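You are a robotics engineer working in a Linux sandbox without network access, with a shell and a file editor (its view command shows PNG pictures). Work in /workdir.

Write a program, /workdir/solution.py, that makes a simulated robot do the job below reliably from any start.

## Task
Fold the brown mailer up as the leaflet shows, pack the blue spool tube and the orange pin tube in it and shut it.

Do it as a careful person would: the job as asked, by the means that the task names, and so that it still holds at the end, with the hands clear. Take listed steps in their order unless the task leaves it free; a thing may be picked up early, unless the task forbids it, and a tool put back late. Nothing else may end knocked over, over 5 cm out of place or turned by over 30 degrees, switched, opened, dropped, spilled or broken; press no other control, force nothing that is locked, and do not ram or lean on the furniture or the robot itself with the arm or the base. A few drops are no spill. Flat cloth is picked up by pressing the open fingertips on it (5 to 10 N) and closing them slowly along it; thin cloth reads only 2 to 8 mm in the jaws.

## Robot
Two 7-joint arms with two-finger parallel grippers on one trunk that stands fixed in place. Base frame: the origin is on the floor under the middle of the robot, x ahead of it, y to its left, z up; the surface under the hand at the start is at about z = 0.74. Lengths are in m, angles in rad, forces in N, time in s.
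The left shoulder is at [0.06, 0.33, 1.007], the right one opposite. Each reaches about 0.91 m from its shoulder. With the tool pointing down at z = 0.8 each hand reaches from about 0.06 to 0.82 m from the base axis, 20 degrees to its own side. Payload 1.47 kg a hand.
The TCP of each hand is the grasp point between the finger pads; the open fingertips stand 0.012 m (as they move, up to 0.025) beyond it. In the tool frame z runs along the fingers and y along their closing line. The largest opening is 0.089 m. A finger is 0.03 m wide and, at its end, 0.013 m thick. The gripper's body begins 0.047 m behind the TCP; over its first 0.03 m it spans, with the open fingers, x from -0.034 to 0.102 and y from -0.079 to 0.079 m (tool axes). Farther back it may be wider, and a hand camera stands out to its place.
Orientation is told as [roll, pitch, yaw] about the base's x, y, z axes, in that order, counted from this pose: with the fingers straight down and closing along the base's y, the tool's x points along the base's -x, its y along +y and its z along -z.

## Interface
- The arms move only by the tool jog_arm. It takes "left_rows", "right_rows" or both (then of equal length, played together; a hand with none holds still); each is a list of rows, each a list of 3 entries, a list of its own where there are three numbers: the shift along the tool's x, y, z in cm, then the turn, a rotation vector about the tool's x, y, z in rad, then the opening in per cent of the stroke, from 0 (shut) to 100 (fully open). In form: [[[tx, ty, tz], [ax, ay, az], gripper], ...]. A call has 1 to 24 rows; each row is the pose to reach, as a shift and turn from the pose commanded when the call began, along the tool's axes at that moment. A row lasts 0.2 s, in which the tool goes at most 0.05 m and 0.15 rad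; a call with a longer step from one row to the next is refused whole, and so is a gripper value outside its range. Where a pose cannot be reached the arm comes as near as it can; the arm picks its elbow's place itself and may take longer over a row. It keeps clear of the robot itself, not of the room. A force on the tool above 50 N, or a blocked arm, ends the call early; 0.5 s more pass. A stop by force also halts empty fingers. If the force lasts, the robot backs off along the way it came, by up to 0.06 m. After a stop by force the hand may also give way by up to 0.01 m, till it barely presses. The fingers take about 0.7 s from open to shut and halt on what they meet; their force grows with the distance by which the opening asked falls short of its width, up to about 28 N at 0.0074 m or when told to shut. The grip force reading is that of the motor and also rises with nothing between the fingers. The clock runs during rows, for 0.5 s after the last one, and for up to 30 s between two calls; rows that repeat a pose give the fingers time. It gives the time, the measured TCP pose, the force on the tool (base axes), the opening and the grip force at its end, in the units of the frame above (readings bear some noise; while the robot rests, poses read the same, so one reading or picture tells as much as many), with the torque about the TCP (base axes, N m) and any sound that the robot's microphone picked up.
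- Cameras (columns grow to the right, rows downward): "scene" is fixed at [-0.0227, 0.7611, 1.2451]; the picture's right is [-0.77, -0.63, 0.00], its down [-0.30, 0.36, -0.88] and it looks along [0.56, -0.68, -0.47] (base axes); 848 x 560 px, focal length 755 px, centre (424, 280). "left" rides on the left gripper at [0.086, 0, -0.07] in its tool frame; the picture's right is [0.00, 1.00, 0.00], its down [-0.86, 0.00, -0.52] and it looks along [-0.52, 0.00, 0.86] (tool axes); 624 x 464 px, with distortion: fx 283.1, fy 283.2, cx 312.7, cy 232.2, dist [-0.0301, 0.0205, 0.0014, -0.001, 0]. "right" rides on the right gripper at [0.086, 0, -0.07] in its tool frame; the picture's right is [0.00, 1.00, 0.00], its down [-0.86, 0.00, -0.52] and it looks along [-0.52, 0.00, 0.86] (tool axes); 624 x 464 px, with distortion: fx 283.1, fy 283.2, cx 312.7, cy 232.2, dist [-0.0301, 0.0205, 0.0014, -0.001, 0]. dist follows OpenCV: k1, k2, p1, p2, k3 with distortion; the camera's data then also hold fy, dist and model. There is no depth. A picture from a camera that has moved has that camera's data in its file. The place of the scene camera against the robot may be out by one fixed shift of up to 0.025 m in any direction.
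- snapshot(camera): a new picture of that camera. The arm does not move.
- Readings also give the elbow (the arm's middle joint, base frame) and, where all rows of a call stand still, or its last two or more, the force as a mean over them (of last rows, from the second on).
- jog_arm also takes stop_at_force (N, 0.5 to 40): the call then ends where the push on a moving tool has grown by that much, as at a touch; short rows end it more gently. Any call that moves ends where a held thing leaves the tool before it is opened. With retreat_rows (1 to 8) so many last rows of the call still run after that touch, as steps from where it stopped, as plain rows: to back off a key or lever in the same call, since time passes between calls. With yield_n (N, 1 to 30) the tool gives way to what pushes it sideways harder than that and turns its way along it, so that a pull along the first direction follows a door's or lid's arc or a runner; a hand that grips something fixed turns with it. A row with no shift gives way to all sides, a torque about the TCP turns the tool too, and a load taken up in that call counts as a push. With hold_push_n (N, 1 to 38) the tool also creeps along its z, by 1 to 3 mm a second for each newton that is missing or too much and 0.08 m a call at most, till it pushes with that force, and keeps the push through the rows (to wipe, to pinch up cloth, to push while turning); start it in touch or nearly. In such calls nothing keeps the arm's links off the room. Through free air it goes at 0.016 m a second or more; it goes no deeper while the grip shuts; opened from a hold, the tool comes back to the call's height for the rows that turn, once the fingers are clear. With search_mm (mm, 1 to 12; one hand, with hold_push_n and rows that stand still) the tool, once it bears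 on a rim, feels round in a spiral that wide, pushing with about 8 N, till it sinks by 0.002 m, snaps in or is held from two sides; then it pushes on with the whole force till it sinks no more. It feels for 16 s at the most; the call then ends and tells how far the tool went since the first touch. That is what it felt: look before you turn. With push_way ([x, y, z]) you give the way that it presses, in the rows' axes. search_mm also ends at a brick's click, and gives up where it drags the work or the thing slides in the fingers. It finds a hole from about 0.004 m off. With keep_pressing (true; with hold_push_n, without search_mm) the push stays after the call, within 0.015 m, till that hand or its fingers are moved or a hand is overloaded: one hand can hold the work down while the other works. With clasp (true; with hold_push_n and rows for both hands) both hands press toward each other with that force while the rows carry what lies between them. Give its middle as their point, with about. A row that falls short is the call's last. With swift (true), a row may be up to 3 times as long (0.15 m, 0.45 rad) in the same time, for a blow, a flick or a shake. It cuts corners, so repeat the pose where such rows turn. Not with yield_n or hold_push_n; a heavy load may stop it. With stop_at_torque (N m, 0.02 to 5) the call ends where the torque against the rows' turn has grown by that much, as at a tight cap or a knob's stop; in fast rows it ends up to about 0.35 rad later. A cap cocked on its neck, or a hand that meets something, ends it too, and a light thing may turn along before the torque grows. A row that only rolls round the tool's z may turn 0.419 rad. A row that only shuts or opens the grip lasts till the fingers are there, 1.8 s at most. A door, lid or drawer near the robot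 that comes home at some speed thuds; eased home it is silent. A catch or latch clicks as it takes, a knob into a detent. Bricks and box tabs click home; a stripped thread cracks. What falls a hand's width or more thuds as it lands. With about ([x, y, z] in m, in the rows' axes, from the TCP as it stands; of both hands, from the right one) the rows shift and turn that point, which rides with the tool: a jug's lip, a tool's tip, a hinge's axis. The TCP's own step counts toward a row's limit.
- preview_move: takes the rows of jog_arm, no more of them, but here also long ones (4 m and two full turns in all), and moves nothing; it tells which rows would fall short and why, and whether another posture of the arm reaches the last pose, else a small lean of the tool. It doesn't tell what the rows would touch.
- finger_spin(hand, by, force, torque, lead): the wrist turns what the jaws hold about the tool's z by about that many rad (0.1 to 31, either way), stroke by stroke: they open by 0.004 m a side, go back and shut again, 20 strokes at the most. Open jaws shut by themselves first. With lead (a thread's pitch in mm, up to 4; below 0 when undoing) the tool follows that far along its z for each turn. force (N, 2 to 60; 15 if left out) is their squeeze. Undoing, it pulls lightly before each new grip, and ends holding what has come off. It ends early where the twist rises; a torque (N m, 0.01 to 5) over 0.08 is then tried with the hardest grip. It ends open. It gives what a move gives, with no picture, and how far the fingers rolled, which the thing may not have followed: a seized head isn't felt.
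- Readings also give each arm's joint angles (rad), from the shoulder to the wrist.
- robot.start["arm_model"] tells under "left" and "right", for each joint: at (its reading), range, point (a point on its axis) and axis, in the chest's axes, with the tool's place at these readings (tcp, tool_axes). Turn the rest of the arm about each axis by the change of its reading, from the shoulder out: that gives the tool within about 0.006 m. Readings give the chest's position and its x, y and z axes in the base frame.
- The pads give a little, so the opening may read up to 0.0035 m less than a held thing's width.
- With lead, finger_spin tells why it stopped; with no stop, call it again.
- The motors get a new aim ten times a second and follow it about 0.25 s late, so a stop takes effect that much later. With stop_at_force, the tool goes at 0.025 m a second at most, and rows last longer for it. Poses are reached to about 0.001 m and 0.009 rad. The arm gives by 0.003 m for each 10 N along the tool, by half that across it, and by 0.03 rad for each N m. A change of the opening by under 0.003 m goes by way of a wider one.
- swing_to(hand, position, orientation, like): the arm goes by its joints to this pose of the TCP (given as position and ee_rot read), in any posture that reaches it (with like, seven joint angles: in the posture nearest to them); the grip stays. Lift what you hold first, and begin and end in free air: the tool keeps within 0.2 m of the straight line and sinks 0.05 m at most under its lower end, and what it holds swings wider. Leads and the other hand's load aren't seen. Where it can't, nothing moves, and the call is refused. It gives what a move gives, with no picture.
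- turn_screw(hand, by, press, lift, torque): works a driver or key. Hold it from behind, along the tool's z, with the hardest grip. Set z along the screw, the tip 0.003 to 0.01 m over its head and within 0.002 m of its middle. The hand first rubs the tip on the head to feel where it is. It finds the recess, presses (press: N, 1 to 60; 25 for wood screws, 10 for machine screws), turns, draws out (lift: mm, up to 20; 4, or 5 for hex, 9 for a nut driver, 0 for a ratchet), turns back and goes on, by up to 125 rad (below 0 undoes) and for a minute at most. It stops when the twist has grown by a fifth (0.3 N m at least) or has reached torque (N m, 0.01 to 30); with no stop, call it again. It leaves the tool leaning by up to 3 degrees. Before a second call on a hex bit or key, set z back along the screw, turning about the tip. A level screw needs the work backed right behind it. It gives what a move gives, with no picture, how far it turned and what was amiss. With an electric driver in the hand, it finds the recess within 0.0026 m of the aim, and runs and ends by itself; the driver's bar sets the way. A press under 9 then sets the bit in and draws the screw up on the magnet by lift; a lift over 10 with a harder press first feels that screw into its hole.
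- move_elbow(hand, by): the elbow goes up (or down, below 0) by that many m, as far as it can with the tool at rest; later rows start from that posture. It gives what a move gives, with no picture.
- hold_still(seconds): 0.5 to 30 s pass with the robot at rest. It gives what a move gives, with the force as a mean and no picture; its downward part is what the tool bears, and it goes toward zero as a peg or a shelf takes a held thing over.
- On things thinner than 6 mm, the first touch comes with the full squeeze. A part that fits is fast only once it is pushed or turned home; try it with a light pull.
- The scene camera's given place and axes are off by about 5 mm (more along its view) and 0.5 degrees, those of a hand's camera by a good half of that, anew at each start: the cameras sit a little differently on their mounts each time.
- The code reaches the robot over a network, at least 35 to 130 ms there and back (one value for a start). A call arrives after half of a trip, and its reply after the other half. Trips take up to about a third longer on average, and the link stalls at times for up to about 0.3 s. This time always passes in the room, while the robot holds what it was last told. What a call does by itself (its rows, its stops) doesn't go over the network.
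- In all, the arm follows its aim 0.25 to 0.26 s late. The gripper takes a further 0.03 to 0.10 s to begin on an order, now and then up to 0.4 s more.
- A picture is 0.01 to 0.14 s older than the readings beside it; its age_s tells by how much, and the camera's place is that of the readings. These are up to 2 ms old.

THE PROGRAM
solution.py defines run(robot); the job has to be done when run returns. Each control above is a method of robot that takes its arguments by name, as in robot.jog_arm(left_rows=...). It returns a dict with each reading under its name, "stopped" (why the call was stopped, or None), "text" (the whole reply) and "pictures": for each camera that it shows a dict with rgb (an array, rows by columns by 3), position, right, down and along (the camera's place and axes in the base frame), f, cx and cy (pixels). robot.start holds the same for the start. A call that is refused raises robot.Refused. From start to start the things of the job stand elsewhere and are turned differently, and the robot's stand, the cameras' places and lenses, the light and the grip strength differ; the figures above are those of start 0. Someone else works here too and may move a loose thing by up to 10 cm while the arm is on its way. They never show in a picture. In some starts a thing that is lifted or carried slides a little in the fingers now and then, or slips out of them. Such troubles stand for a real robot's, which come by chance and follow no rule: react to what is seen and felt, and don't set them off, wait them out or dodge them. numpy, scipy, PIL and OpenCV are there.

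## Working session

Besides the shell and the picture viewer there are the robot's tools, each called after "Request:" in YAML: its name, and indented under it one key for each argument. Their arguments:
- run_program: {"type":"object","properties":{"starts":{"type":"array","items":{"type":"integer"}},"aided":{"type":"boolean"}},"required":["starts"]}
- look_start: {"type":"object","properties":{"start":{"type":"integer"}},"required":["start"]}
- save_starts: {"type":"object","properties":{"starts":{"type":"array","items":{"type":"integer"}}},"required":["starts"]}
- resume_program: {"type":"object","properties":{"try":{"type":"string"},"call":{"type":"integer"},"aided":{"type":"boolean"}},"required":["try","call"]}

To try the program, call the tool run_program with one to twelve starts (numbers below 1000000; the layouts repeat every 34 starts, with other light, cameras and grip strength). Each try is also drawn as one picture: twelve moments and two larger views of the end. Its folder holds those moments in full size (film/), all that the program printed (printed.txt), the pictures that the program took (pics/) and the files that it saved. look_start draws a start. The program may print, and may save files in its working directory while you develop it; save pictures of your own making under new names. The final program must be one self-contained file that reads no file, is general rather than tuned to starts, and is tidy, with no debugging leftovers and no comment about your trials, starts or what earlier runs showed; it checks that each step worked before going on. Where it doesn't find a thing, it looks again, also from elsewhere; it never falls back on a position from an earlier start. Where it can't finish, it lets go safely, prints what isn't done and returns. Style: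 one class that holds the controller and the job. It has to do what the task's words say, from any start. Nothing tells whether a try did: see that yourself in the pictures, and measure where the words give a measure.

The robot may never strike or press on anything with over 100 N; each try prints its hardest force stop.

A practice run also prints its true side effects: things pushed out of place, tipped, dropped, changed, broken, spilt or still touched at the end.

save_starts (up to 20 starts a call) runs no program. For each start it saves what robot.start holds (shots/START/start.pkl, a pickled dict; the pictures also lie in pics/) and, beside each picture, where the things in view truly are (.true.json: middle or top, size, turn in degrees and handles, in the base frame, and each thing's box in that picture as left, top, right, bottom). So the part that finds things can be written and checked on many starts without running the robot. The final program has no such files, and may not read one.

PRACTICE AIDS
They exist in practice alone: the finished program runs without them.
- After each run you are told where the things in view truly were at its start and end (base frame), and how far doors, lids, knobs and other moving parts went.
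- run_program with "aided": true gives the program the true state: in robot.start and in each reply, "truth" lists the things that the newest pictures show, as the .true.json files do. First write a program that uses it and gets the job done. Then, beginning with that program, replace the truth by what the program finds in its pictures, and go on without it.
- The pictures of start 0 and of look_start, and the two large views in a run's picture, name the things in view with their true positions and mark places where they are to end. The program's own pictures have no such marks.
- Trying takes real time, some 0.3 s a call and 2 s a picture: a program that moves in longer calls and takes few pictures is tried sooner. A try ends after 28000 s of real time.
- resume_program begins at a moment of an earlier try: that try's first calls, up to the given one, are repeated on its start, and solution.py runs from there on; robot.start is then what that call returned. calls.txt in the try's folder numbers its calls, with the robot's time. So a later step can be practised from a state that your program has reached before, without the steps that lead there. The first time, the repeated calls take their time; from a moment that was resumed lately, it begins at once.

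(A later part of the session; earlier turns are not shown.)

```bash
cd /workdir; ls; cat core1.py
```

```text
core0.py
core1.py
dry.py
e1.py
e2.py
e3.py
e4.py
e5.py
e6.py
e7.py
e8.py
e9.py
geo.py
j.py
kin.py
lg.sh
mont.py
opt.py
pics
rect.py
runs
shots
solution.py
start0
steps.py
t1.py
t2.py
view
import numpy as np,time
T0=time.time()
from scipy.spatial.transform import Rotation as Rot
R0=np.diag([-1.,1.,-1.])
def rv(v): return Rot.from_rotvec(np.asarray(v,float)).as_matrix()
def Rx(d): return rv([np.radians(d),0,0])
def Ry(d): return rv([0,np.radians(d),0])
def Rz(d): return rv([0,0,np.radians(d)])
def V(*a): return np.array(a,float)
def sin(d): return np.sin(np.radians(d))
def cos(d): return np.cos(np.radians(d))
def tipz(gap): return 12+55*(np.sqrt(1-((gap/2-8.94)/55)**2)-0.7643)
def rot(lean,spin): return rv(np.radians([-lean[1],lean[0],0]))@Rz(spin-180)@R0
def P(tip,lean,spin,gap=0,off=(0,0,0)):
    """pose vector: finger tip (mm), lean of the body (deg, x and y), camera azimuth, gap (mm)"""
    return np.r_[V(*tip)-rot(lean,spin)@V(*off),lean,spin,gap]
W=Rz(90)
H=('left','right')
np.set_printoptions(suppress=True,linewidth=200)
_f=open('log.txt','w')
def print(*a):
    _f.write(' '.join(str(x) for x in a)+'\n');_f.flush()
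_q=open('q.txt','w')
LO=np.array([-3.054,-2.024,-3.054,-0.052,-3.054,-1.658,-3.054]);HI=np.array([3.054,2.059,3.054,3.159,3.054,3.106,3.054])
OFF=np.array([[0,0,0],[0,0,0],[0,0,.293],[.0525,0,0],[-.0775,0,.3425],[0,0,0],[-.076,0,.097]])
def rz(a):c,s=np.cos(a),np.sin(a);return np.array([[c,-s,0],[s,c,0],[0,0,1.]])
def ry(a):c,s=np.cos(a),np.sin(a);return np.array([[c,0,s],[0,1.,0],[-s,0,c]])
def fk(h,q):
    sg=-1 if h=='left' else 1
    p=np.array([.06,-.33*sg,1.007]);R=np.eye(3);P=[];A=[];Rs=[]
    for j in range(7):
        p=p+R@OFF[j];P.append(p)
        A.append(R[:,1] if j%2 else R[:,2]*sg)
        R=R@(ry(q[j]) if j%2 else rz(sg*q[j]));Rs.append(R)
    return p+R[:,2]*.1498,R@np.diag([-1.,-1,1]),np.array(P),np.array(A),Rs
def ik(h,p,R,q,n=60,k=0.3):
    q=np.array(q,float)
    for i in range(n):
        t,Q,P,A,_=fk(h,q)
        e=np.r_[p-t,0.3*Rot.from_matrix(R@Q.T).as_rotvec()]
        J=np.vstack([np.cross(A,t-P).T,0.3*A.T])
        Ji=J.T@np.linalg.inv(J@J.T+1e-5*np.eye(6))
        g=np.zeros(7);g[2]=-q[2]*k
        d=Ji@e+(np.eye(7)-Ji@J)@g
        d*=min(1,0.3/(abs(d).max()+1e-9));q=np.clip(q+d,LO,HI)
        if abs(d).max()<2e-4:break
    t,Q,P,A,_=fk(h,q)
    return q,np.linalg.norm(p-t)+0.3*Rot.from_matrix(R@Q.T).magnitude()
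class Stop(Exception):pass
class C:
    def __init__(s,robot):
        s.r=robot;s.st=robot.start;s.at={};s.T={};s.truth(s.st);s.o=V(0,0,0);s.yaw=0
        for h,k in zip(H,(1,-1)):
            q=s.st[h+'_joint angles'];d=W@(V(*s.st[h+'_position'])-V(.06,.33*k,0))
            s.at[h]=s.meas(h,np.degrees(np.arctan2(d[1],d[0])+k*q[6]))
            if s.at[h][6]<2:s.at[h][6]=0
    def truth(s,st):
        t=st.get('truth') or []
        if isinstance(t,dict):t=t.get('things',[])
        new={x['name'].replace('brown mailer ',''):x for x in t};s.T.update(new);return new
    def where(s,n='brown mailer'):
        m=s.T[n];return W@(V(*m['centre'])-V(0,0,.74))*1000,(m['yaw']+270)%360-180
    def frame(s):
        s.o,s.yaw=s.where();s.o[2]=0
    def snap(s,cam='scene',tag=''):
        r=s.r.snapshot(camera=cam);n=s.truth(r)
        ab=lambda k:''.join(w[0] for w in k.split())
        m=n.get('brown mailer')
        if m:p,y=s.where();m=np.round(Rz(-s.yaw)@(p-s.o)),y-s.yaw,m.get('tilt')
        print('  SNAP',tag,cam[0],m,' '.join(f"{ab(k)}={x['now']:.0f}" for k,x in sorted(n.items()) if 'now' in x and abs(x['now'])>1.5))
        return r
    def meas(s,h,near=None):
        R=W@Rot.from_euler('xyz',s.st[h+'_ee_rot']).as_matrix()@R0;gap=min(88.8,1000*s.st[h+'_finger_gap'])
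        p=W@(V(*s.st[h+'_position'])-V(0,0,.74))*1000+R[:,2]*tipz(gap)
        u=-R[:,2];n=np.hypot(u[0],u[1]);lean=u[:2]/max(n,1e-9)*np.degrees(np.arctan2(n,u[2]))
        x=rv(np.radians([lean[1],-lean[0],0]))@R[:,0];near=s.at[h][5] if near is None else near
        return np.r_[p,lean,near+(np.degrees(np.arctan2(x[1],x[0]))-near+180)%360-180,gap]
    def world(s,a):
        M=Rz(s.yaw);return np.r_[s.o+M@a[:3],M[:2,:2]@a[3:5],a[5]+s.yaw,a[6]]
    def local(s,a):
        M=Rz(-s.yaw);return np.r_[M@(a[:3]-s.o),M[:2,:2]@a[3:5],a[5]-s.yaw,a[6]]
    def now(s,h): return s.local(s.meas(h))
    def cmd(s,h): return s.local(s.at[h])
    def F(s,h): return Rz(-s.yaw)@W@V(*s.st[h+'_wrist_force'])
    def show(s,tag='',H=H):
        print(tag,'t',s.st['t'],f'({time.time()-T0:.0f})',' | '.join(f"{h[0]} {np.round(s.now(h)[:3],1)} F{np.round(s.F(h),1)}"+(f" gap{s.now(h)[6]:.1f}" if s.now(h)[6]>.8 else '') for h in H),(s.st['stopped'] or '')[:40],s.st.get('sound') or '')
    def tcp(s,a):
        R=rot(a[3:5],a[5]);return a[:3]-R[:,2]*tipz(a[6]),R
    def rows(s,h,L):
        p,R=s.tcp(s.at[h]);out=[]
        for a in L:
            q,Q=s.tcp(a);out.append([(R.T@(q-p)/10).tolist(),Rot.from_matrix(R.T@Q).as_rotvec().tolist(),float(np.clip(a[6]/.888,0,100))])
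        return out
    def go(s,left=None,right=None,v=40,w=7.5,hold=0,soft=False,free=False,**kw):
        ways={h:[s.world(a) for a in (x if isinstance(x,list) else [x])] for h,x in (('left',left),('right',right)) if x is not None}
        rows={h:[] for h in ways};last={h:s.at[h] for h in ways}
        for i in range(max(map(len,ways.values()))):
            nxt={h:x[min(i,len(x)-1)] for h,x in ways.items()};k=1
            for h in ways:
                (p,R),(q,Q)=s.tcp(last[h]),s.tcp(nxt[h]);d=nxt[h]-last[h]
                k=max(k,int(max(np.linalg.norm(q-p)/v,np.linalg.norm(d[:3])/v,(np.linalg.norm(d[3:5])**2+d[5]**2)**.5/w,abs(d[6])/25))+1)
            for h in ways:rows[h]+=[last[h]+(nxt[h]-last[h])*j/k for j in range(1,k+1)]
            last=nxt
        for h in ways: rows[h]+=[rows[h][-1]]*hold
        for a in range(0,len(rows[h]),24):
            s.st=s.r.jog_arm(**{h+'_rows':s.rows(h,rows[h][a:a+24]) for h in ways},**kw)
            for h in ways:s.at[h]=rows[h][a:a+24][-1]
            _q.write(repr({'t':s.st['t'],'rows':{h:np.round(rows[h][a:a+24],2).tolist() for h in ways},'q':{h:list(s.st[h+'_joint angles']) for h in H},'el':{h:list(s.st[h+'_elbow']) for h in H}})+'\n');_q.flush()
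            extra=[l for l in s.st['text'].split('\n') if not l.startswith(('t:','left_','right_','chest','left joints','right joints','hardest','stops so'))]
            if extra: print('   >>',[e[:170] for e in extra])
            short=any('out of reach' in e for e in extra)
            if 'hold_push_n' in kw or s.st['stopped'] or short:
                for h in ways:s.at[h]=np.r_[s.meas(h)[:6],s.at[h][6]]
            if s.st['stopped'] or short:
                if not soft:s.show('STOP');s.snap();raise Stop
                return s.st['stopped'] or 'short'
    def posture(s,h,a):
        p,R=s.tcp(a);p=W.T@p/1000+V(0,0,.74);R=W.T@R;k=1 if h=='left' else -1
        d=W@(p-V(.06,.33*k,0));c=np.degrees(np.arctan2(d[1],d[0]))
        return (p,R)+ik(h,p,R,[k*np.radians(c-90),0,0,2,0,1.,k*np.radians(a[5]-c)],k=.3)
    def swing(s,h,a):
        a=s.world(a);a[6]=s.at[h][6];p,R,q,e=s.posture(h,a);t=s.st['t']
        s.st=s.r.swing_to(hand=h,position=p.tolist(),orientation=Rot.from_matrix(R@R0).as_euler('xyz').tolist(),like=q.tolist());s.at[h]=a
        print('  swing',h,round(s.st['t']-t,1),np.round(q,2),np.round(s.st[h+'_joint angles'],2),np.round(s.meas(h)-a,1),[l for l in s.st['text'].split('\n') if not l.startswith(('t:','left','right','chest'))])
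def run(robot):
    s=C(robot)
    try:job(s)
    except Stop:pass
def touch(pt,n,lean,spin,gap=0,deep=0):
    """pose with the finger tips against the plane through pt with normal n"""
    R=rot(lean,spin);m=R.T@V(*n);G=gap/2
    d=14.2*abs(m[0])+max((G+7)*abs(m[1]),(G+12.7)*abs(m[1])+5*m[2])
    return np.r_[V(*pt)+V(*n)*(d-deep),lean,spin,gap]
def up(a,z): return a+V(0,0,z,0,0,0,0)
def by(a,x=0,y=0,z=0): return a+V(x,y,z,0,0,0,0)
```

```bash
cd /workdir; cat steps.py; echo ------; cat j.py; echo ------; cat lg.sh; echo ------; cat dry.py
```

```text
UP=(0,0,1)
def drag(s,X,Y):
    for it in range(3):
        s.frame();e=V(X,Y,0)-s.o
        if np.linalg.norm(e)<3 and abs(s.yaw)<1.5:break
        L,R=P((-120,0,3),(0,0),90),P((120,0,3),(0,0),90)
        s.go(up(L,12),up(R,12),hold=1)
        s.go(up(L,-6),up(R,-6),v=6,hold=1)
        s.o=s.o+1.2*e;s.yaw*=-0.2
        s.go(up(L,-6),up(R,-6),v=8,w=2.5,hold=1);s.go(up(L,25),up(R,25));s.snap('left','drag')
    s.frame()
def hook(pivot,L,a,d,x=35,lean=27,bite=0):
    u,n,f=V(0,-cos(a),sin(a)),V(0,-sin(a),-cos(a)),V(0,-sin(lean),cos(lean))
    E=V(x,pivot,1.5)+(L-bite)*u+1.5*n
    return P(E-d*(f if a<90-lean else u),(0,-lean),270,off=(-14.2,0,0))
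def wait(s,t): s.st=s.r.hold_still(seconds=t)
def B1(s):
    Hd=touch((15,88,3),UP,(0,22),90);h0=hook(51.5,161.4,0,14)
    s.A={};s.go([up(Hd,40),up(Hd,8)],[by(h0,0,-12,50),by(h0,0,-12,0)],hold=1)
    s.go(up(Hd,-10),v=6,hold=1);s.show('hold')
    s.go(right=hook(51.5,161.4,0,14,bite=3),v=6,hold=1);s.show('bite')
    for A in ((5,10,15,20,30),(40,50,62,75,88,100)):
        s.A={'plate':A[-1]};s.go(right=[hook(51.5,161.4,a,min(28,14+max(0,a-15)*.4),bite=3) for a in A],v=20,hold=1);s.show(A[-1]);s.snap('right')
    wait(s,4)
    s.A={'plate':45};s.go(right=[hook(51.5,161.4,a,28) for a in (85,70,55,42)]+[by(hook(51.5,161.4,42,28),0,-35,0)]);s.snap('right','rel')
def B2(s):
    Hd=s.cmd('left');R=s.cmd('right')
    at=lambda a:touch(V(-15,51.5-33*cos(a)+1.5*sin(a),1.5+33*sin(a)+1.5*cos(a)),(0,sin(a),cos(a)),(0,a*.45),90)
    s.go([up(Hd,25),by(at(48),0,6,6)],[by(R,0,-20,0)]);s.snap('left')
    s.A={'bw':45};s.go([at(a) for a in (48,36,24,12,0)],v=8);s.go(up(at(0),-7),v=6,hold=1);s.show('down');s.snap('left')
def F(s):
    s.frame();hk=lambda a,d=14,bite=0:hook(-51.5,58.4,a,d,x=38+max(0,a-90)*.15,lean=27+max(0,a-90)*.22,bite=bite);h0=hk(0)
    s.go(right=[by(h0,0,-15,50),by(h0,0,-12,0)],hold=1)
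    s.go(right=hk(0,bite=5),v=6,hold=1);s.show('bite')
    s.go(right=[hk(a,bite=max(0,6-a/10)) for a in (10,20,30,45,60)],v=12);s.show(60);s.snap('right');s.frame()
    s.A={'bw':45,'fw':140};s.go(right=[hk(a,12) for a in (75,90,105,120,135,144)],v=12,hold=2);s.show('over');s.snap('right');wait(s,8);s.show()
    s.A={'bw':45,'fw':85};s.go(right=[hk(a) for a in (120,95,78)]+[by(hk(78),0,-10,10),by(hk(78),30,-10,50)]);s.snap('right','rel')
def back(a,L,d=0,x=0,lean=0):
    u,n=V(0,cos(a),sin(a)),V(0,sin(a),-cos(a))
    return P(V(x,51.5,1.5)+L*u+1.5*n-d*(V(0,sin(lean),cos(lean)) if a<90-lean else u),(0,lean),90,off=(-14.2,0,0))
def B3(s):
    s.frame();Hd=touch((170,-5,3),UP,(15,0),0);L=s.cmd('left');st=by(back(46,210.5,52,-35,-4),0,14)
    s.go([up(L,110),P((-35,120,185),(0,-10),90),up(st,78)-V(0,0,0,0,8,0,0)],up(s.cmd('right'),40))
    s.swing('right',P((170,-15,110),(15,0),0));s.go(st,up(Hd,8),hold=1)
    s.go(None,up(Hd,-7),v=6,hold=1);s.show('hold');s.snap('left')
    s.A={'bw':112,'fw':85};s.go([back(a,210.5,56,-35+(a-44)*.7,-4+max(0,a-62)*.23) for a in (46,52,62,74,80,90,100,114)],v=25,hold=1);s.show(114);s.snap('right')
    bk=lambda a,L:back(a,L,0,15,8)
    s.go([bk(117,120),bk(120,70)],v=15,hold=1);s.show('slid');s.snap('right')
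    s.A={'bw':141,'fw':85};s.go([bk(a,70) for a in (128,136,148)],v=8,hold=2);s.show('over');s.snap('right');wait(s,8);s.show()
    s.A={'bw':85,'fw':85};s.go([bk(125,70),bk(112,80),bk(108,150),bk(92,150),by(bk(92,150),0,30,10),by(bk(92,150),0,30,85)]);s.snap('right','rel')
def mir(a,k):
    """pose written for the left side, for side k (-1 left, +1 right)"""
    return a if k<0 else V(-a[0],a[1],a[2],-a[3],a[4],180-a[5],a[6])
def side(s,k,work=None,help=None,**kw):
    m=lambda x:None if x is None else [mir(a,k) for a in (x if isinstance(x,list) else [x])]
    return s.go(*((m(work),m(help)) if k<0 else (m(help),m(work))),**kw)
def cur(s,k): return mir(s.cmd(H[k>0]),k),mir(s.cmd(H[k<0]),k)

def grip(x=45,z=16,gap=0,y=0,out=0): return P((x,-51.5+y-z*sin(out),z),(12,-out),0,gap)
def pinchF(s,k):
    w,h=cur(s,k);o=grip(gap=36,y=-3);a=by(o,13,0,62)
    side(s,k,[by(w,-120,0,5),P((-230,20,130),(-10,0),170)] if k<0 else None,[up(h,70),up(a,15)] if k<0 else up(a,15));side(s,k,None,[a,o],hold=1)
    side(s,k,None,[grip(gap=20,y=-2),grip()],v=5,hold=3);s.show('pinched');side(s,k,None,up(grip(),-4),v=6,hold=2);s.show('pressed');s.snap(H[k<0]);s.frame()
def bear(e,h,r,lean,spin,a=85):
    u,n=V(0,cos(a),sin(a)),V(0,sin(a),-cos(a));d=V(-cos(e),0,0)-sin(e)*n;m=V(-sin(e),0,0)+cos(e)*n
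    return touch(V(-85,51.5,1.5)+h*u+r*d+1.5*m,m,lean,spin)
def earB(s,k):
    at=lambda e:bear(e,np.interp(e,(0,30,60,120),(13,19,22,26)),37,(np.interp(e,(0,30,90,125),(-37,-39,-40,-44)),np.interp(e,(0,30,50,70,90),(27,24,10,-8,-17))),180,np.interp(e,(0,15,45,80),(85,92,92,86)))
    st=by(at(0),0,10)
    side(s,k,[by(st,-80,0,60),by(st,-35,0,0),st],hold=1,free=True);s.show('free')
    for A in ((0,10,20),(30,),(40,50),(60,80,100),(112,122)):
        s.A['lbe' if k<0 else 'rbe']=A[-1];side(s,k,[at(a) for a in A],v=15,hold=3);s.show(A[-1]);s.snap(H[k<0])
    wait(s,4);s.A['lbe' if k<0 else 'rbe']=70
    side(s,k,[at(a) for a in (100,80,65)]+[by(at(65),-30,0,30)]);s.snap(H[k<0],'rel')
def earB2(s,k):
    at=lambda e:bear(e,13,27,(1,np.interp(e,(60,120),(-26,-21))),-75)
    st=by(at(62),-8,-4)
    side(s,k,P((-190,-10,120),(0,0),180));swing(s,k,P((-170,-10,110),(0,-10),-75))
    side(s,k,[by(st,-5,-25,60),st],hold=1,free=True);s.show('free')
    for A in ((70,90,110),(130,145,158)):
        s.A['lbe' if k<0 else 'rbe']=A[-1];side(s,k,[at(a) for a in A],v=12,hold=3);s.show(A[-1]);s.snap(H[k<0])
    wait(s,5);s.A['lbe' if k<0 else 'rbe']=88
    side(s,k,[at(a) for a in (130,105,85)]+[by(at(85),-10,0,0),by(at(85),-12,-25,60)]);s.snap(H[k<0],'rel')
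def repush(s,k):
    at=lambda y:P((-122,y+8,112),(-22,0),0)
    side(s,k,[P((-190,10,110),(-5,-8),-40),P((-190,95,120),(-22,0),0),at(95)],free=True);s.A['bw']=92
    side(s,k,at(54),v=15,hold=3);s.show('pushed');s.snap(H[k<0]);s.A['bw']=86
    side(s,k,[at(80),P((-190,90,120),(-22,0),0)]);s.snap(H[k<0],'rel')
def earF(s,k):
    def at(a,r=30):
        u,n=V(-cos(a),sin(a),0),V(-sin(a),-cos(a),0)
        return touch(V(-85,-52,34)+r*u+1.5*n,n,(-14,np.interp(a,(20,90),(0,-15))),175)
    st=by(at(0),0,-14);w,h=cur(s,k)
    side(s,k,[P((-200,-30,90),(-25,-10),175),up(st,50),st],hold=1);s.show('free')
    for A in ((0,20,40),(60,80,100),(120,140,158)):
        s.A['lfe' if k<0 else 'rfe']=A[-1];side(s,k,[at(a) for a in A],v=15,hold=3);s.show(A[-1]);s.snap(H[k<0])
    s.A['lfe' if k<0 else 'rfe']=85
    side(s,k,[at(a) for a in (135,110,85,70)]+[by(at(70),-20,-10,45)]);s.snap(H[k<0],'rel')
def swing(s,k,a,help=False): s.swing(H[(k>0)!=help],mir(a,k))
def flap(a,d=0,lean=35,bite=0,y=-22,L=123.3,tilt=0):
    u,n,f=V(-cos(a),0,sin(a)),V(-sin(a),0,-cos(a)),V(-sin(lean),0,cos(lean))
    E=V(-88.3,y,1.5)+(L-bite)*u+1.5*n
    return P(E-d*(f if a<90-lean else u),(-lean,tilt),0,off=(14.2,0,0))
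def rolled(a,t,x):
    p=V(x,0,0);return np.r_[p+Ry(t)@(a[:3]-p),a[3]+t,a[4:]]
def S1(s,k):
    s.frame();st=up(flap(0,15,bite=4),33);n='l' if k<0 else 'r';hi=rolled(grip(),*((5.3,212) if k<0 else (7.5,88)))
    side(s,k,[by(st,-20,20,70),by(st,-25)],[grip(),hi],hold=1);s.show('lifted');s.snap(H[k<0])
    side(s,k,st,v=8,hold=1);s.show('bite');s.A[n+'o']=40
    side(s,k,[flap(25,15,bite=5),flap(35,15,bite=5),flap(40,17,bite=5)],[(grip()+hi)/2,grip(),up(grip(),-4)],v=8,hold=4);s.show(40);s.snap(H[k<0]);s.A[n+'o']=90
    side(s,k,[flap(a,20,bite=3) for a in (50,60,75,85,96)],v=20,hold=8);s.show(90);s.snap(H[k<0]);s.A[n+'o']=45
    side(s,k,[flap(a,20) for a in (70,50,42)]+[by(flap(42,20),-12,0,0)]);s.snap(H[k<0],'rel')
def roll(a,f,d=16,y=-4):
    """inner finger behind the inner wall's end; outer wall at a, top folded by f"""
    dr=lambda t:V(-cos(t),0,sin(t));n=V(-sin(a+f),0,-cos(a+f));sp=np.interp(a+f,(46,90,180),(-52,-62,-82));gap=np.interp(f,(30,90),(30,62))
    E=V(-88.3,y,1.5)+59*dr(a)+6.7*dr(a+f/2)+57.6*dr(a+f)+1.5*n
    p=touch(E-d*dr(a+f),n,(0,0),sp) if a+f>=90 else touch(E-V(0,0,d),(-1,0,0),(0,0),sp)
    return gp(by(p,gap/2*sin(sp),-gap/2*cos(sp)),gap)
def jaw(z,gap,y=-8,x=-89.5): return P((x+gap/2,y,z),(0,0),-90,gap)
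def gp(a,g): return np.r_[a[:6],g]
def S2(s,k):
    s.frame();st=by(roll(46,0,d=24),-18);n='l' if k<0 else 'r'
    side(s,k,[by(st,-5),st],free=True);s.A[n+'o']=90
    side(s,k,[roll(46,0,d=24),roll(60,0,d=21),roll(75,0,d=18),roll(90,0)],v=20,hold=3);s.show('up');s.snap(H[k<0]);s.A[n+'t']=45
    side(s,k,[roll(91,f) for f in (15,30,45)],v=12,hold=3);s.show(45);s.snap(H[k<0]);s.A[n+'t']=90
    side(s,k,[roll(91,f) for f in (60,75,90)],v=12,hold=3);s.show(90);s.snap(H[k<0]);s.A[n+'i']=45
    side(s,k,[jaw(44,50,x=-93),jaw(28,40)],v=8,hold=3);s.show(135);s.snap(H[k<0]);s.A[n+'i']=90
    side(s,k,[jaw(20,28),jaw(18,18)],v=4,hold=3);s.show(165);s.snap(H[k<0])
    side(s,k,[jaw(16,10),gp(jaw(12,10),0)],v=3,hold=4);s.show(180);s.snap(H[k<0])
    side(s,k,[gp(jaw(16,10),24),gp(jaw(76,10),24)]);s.snap(H[k<0],'rel')
    a=P((-84,-8,62),(0,0),-90)
    side(s,k,[up(a,14),up(a,8)],hold=2)
    for z in (-3,-8):
        side(s,k,up(a,z),v=3,hold=2);s.show(z);s.snap(H[k<0])
    side(s,k,up(a,40),hold=1);s.snap(H[k<0],'done')
def swap(s):
    """right hand lets go of the front wall, left takes it"""
    s.go(P((-100,-30,150),(0,0),-70),[grip(gap=30),by(grip(gap=30),13,0,70),P((200,-20,130),(10,0),0)]);s.snap('right','free');s.frame()
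    swing(s,1,by(grip(),30,-30,130),True)
    pinchF(s,1)
------
def job(s):
    s.snap('left');s.frame();s.at['left']=s.world(up(s.now('left'),-7))
    B3(s);pinchF(s,-1);k=-1;earB(s,k);earF(s,k);earB2(s,k);repush(s,k);S1(s,k);S2(s,k);s.snap()
------
#!/bin/bash
# compact log of the newest run (or $1)
d=${1:-$(ls -dt runs/* | head -1)}
sed -e 's/array(//g; s/\.,/,/g; s/\.\]/]/g; s/np.float64//g; s/  */ /g; s/ ([0-9]*) / /; s/\[ /[/g' $d/log.txt | cut -c1-220 | awk '/^ SNAP/{printf "%s\n",$0;next}{print}'
------
import sys,numpy as np,geo,cv2,builtins
src=open('core1.py').read().replace("_f=open('log.txt','w')","import sys;_f=sys.stdout").replace("open('q.txt','w')","None")+open('steps.py').read()
exec(src)
def out(*a):
    t=' '.join(map(str,a)).replace('l[]','').replace('r[]','').replace('(','').replace(')','')
    if len(t.strip())>3:print(' '.join(t.split()))
YS=(412,480)
def unpose(p,R,gap):
    R=W@R;p=W@(p-V(0,0,.74))*1000+R[:,2]*tipz(gap)
    u=-R[:,2];n=np.hypot(u[0],u[1]);lean=u[:2]/max(n,1e-9)*np.degrees(np.arctan2(n,u[2]));x=rv(np.radians([lean[1],-lean[0],0]))@R[:,0]
    return np.r_[p,lean,np.degrees(np.arctan2(x[1],x[0])),gap]
def segd(a,b,c,d):
    u=np.linspace(0,1,8)[:,None];return np.linalg.norm((a+(b-a)*u)[:,None]-(c+(d-c)*u)[None],axis=2).min()
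class D(C):
    def __init__(s,L,R,A={}):
        s.o=V(0,0,0);s.yaw=0;s.at={'left':L,'right':R};s.A=dict(A);s.n=0;s.ims=[];s.T={};s.st={'text':'','t':0};s.pic=();s.tag=''
        s.q={(h,Y):s.posture(h,by(s.at[h],X0,Y))[2] for h in H for Y in YS}
    def frame(s):pass
    def snap(s,*a,**k):pass
    def show(s,tag='',*a):s.tag=tag;s.verbose and print(f'-- {s.n} {tag}')
    verbose=False
    def meas(s,h,near=None):return s.at[h]
    def F(s,h):return V(0,0,0)
    def check(s,h,Y,w):
        q=s.q[h,Y];Pj=fk(h,q)[2];m=np.minimum(q-LO,HI-q);j=m.argmin()
        if m[j]<.2:w[h[0],Y,'q%d'%(j+1)]=min(w.get((h[0],Y,'q%d'%(j+1)),9),round(m[j],2))
        y=Pj[3:,1].min()
        if h=='right' and y<-.38:w['r',Y,'wall']=min(w.get(('r',Y,'wall'),9),round(y,2))
        y=Pj[3,1]*(1 if h=='left' else -1)
        if y<.17:w[h[0],Y,'in']=min(w.get((h[0],Y,'in'),9),round(y,2))
        A,B=fk('left',s.q['left',Y])[2],fk('right',s.q['right',Y])[2]
        d=min(segd(A[i],A[k],B[j],B[l]) for i,k in((3,4),(5,6)) for j,l in((3,4),(5,6)))
        if d<.13:w['arms',Y,'']=min(w.get(('arms',Y,''),9),round(d,2))
    def arm(s,h,a,Y,w):
        p,R=s.tcp(a);p=W.T@(p+V(X0,Y,0))/1000+V(0,0,.74);R=W.T@R
        q,e=ik(h,p,R,s.q[h,Y],k=0,n=8)
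        if e>.002:w[h[0],Y,'REACH']=max(w.get((h[0],Y,'REACH'),0),round(e*1000))
        if e>.02:q=s.posture(h,by(a,X0,Y))[2]
        s.q[h,Y]=q;s.check(h,Y,w)
    def box(s,h,a,lim=5):
        A=dict(s.A);p=geo.ps(a)
        if 'plate' in A:A['bw']=A['plate'];M=Rx(-A['plate']);c=V(0,51.5,1.5);p=(M.T@(p[0]-c)+c,M.T@p[1],p[2])
        return [x for x in geo.clear(p,A,touch=list(geo.panels(A)),lim=lim) if not(x[1]=='table' and ('plate' in A or x[0]>0 or a[1]<-95)) and not(x[2]=='finger' and x[0]>0)][:3]
    def report(s,hh,bx,w):
        s.n+=1;fn=next(f for f in (sys._getframe(i+1).f_code.co_name for i in (2,3,4)) if f not in('side','go','swing'))
        t=' '.join([f'hh {hh[0]:.0f} {hh[1]}' if hh[0]<20 else '']+[h[0]+str(b) for h,b in bx.items() if b]+[f'{k[0]}{k[1]}{k[2]}={v}' for k,v in w.items()]).replace("'",'').replace('np.float64','')
        if t.strip():out(s.n,fn,t)
        if s.n in s.pic:s.ims.append(geo.draw(s.A,[geo.ps(s.at[h]) for h in H],W=380,sc=.85));cv2.imwrite('view/m.png',np.vstack(s.ims))
    def swing(s,h,a):
        a=a.copy();a[6]=s.at[h][6];w={};hh=(99,'');bx=[];o=H[h=='left']
        for Y in YS:
            q0=s.q[h,Y];p,R,q1,e=s.posture(h,by(a,X0,Y))
            if e>.002:w[h[0],Y,'REACH']=round(e*1000)
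            for u in np.arange(1,11)/10:
                s.q[h,Y]=q0+(q1-q0)*u;s.check(h,Y,w);b=by(unpose(*fk(h,s.q[h,Y])[:2],a[6]),-X0,-Y)
                hh=min(hh,geo.hh(geo.ps(b),geo.ps(s.at[o])));bx+=s.box(h,b,15)
                if geo.hpts(geo.ps(b))[:,2].min()<10:bx.append((b[2].round(),'LOW',''))
        s.at[h]=a;s.report(hh,{h:sorted(bx)[:2]},w)
    def go(s,left=None,right=None,free=False,**kw):
        ways={h:(x if isinstance(x,list) else [x]) for h,x in (('left',left),('right',right)) if x is not None};hh=(99,'');w={};bx={h:[] for h in ways}
        for i in range(max(map(len,ways.values()))):
            old=dict(s.at)
            for h,x in ways.items():s.at[h]=x[min(i,len(x)-1)]
            n=int(max(max(np.linalg.norm((s.at[h]-old[h])[:3])/25,np.linalg.norm((s.at[h]-old[h])[3:6])/10) for h in H))+1
            for u in np.arange(1,n+1)/n:
                a={h:old[h]+(s.at[h]-old[h])*u for h in H}
                if np.linalg.norm((a['left']-a['right'])[:3])<330:hh=min(hh,geo.hh(geo.ps(a['left']),geo.ps(a['right'])))
                for h in ways:
                    for Y in YS:s.arm(h,a[h],Y,w)
                    if free:bx[h]+=s.box(h,a[h])
        s.report(hh,{h:sorted(set(bx.get(h,[])+s.box(h,s.at[h])))[:3] for h in H if h in ways},w)
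X0=-40
def wait(s,t):pass
exec(sys.argv[1])
```

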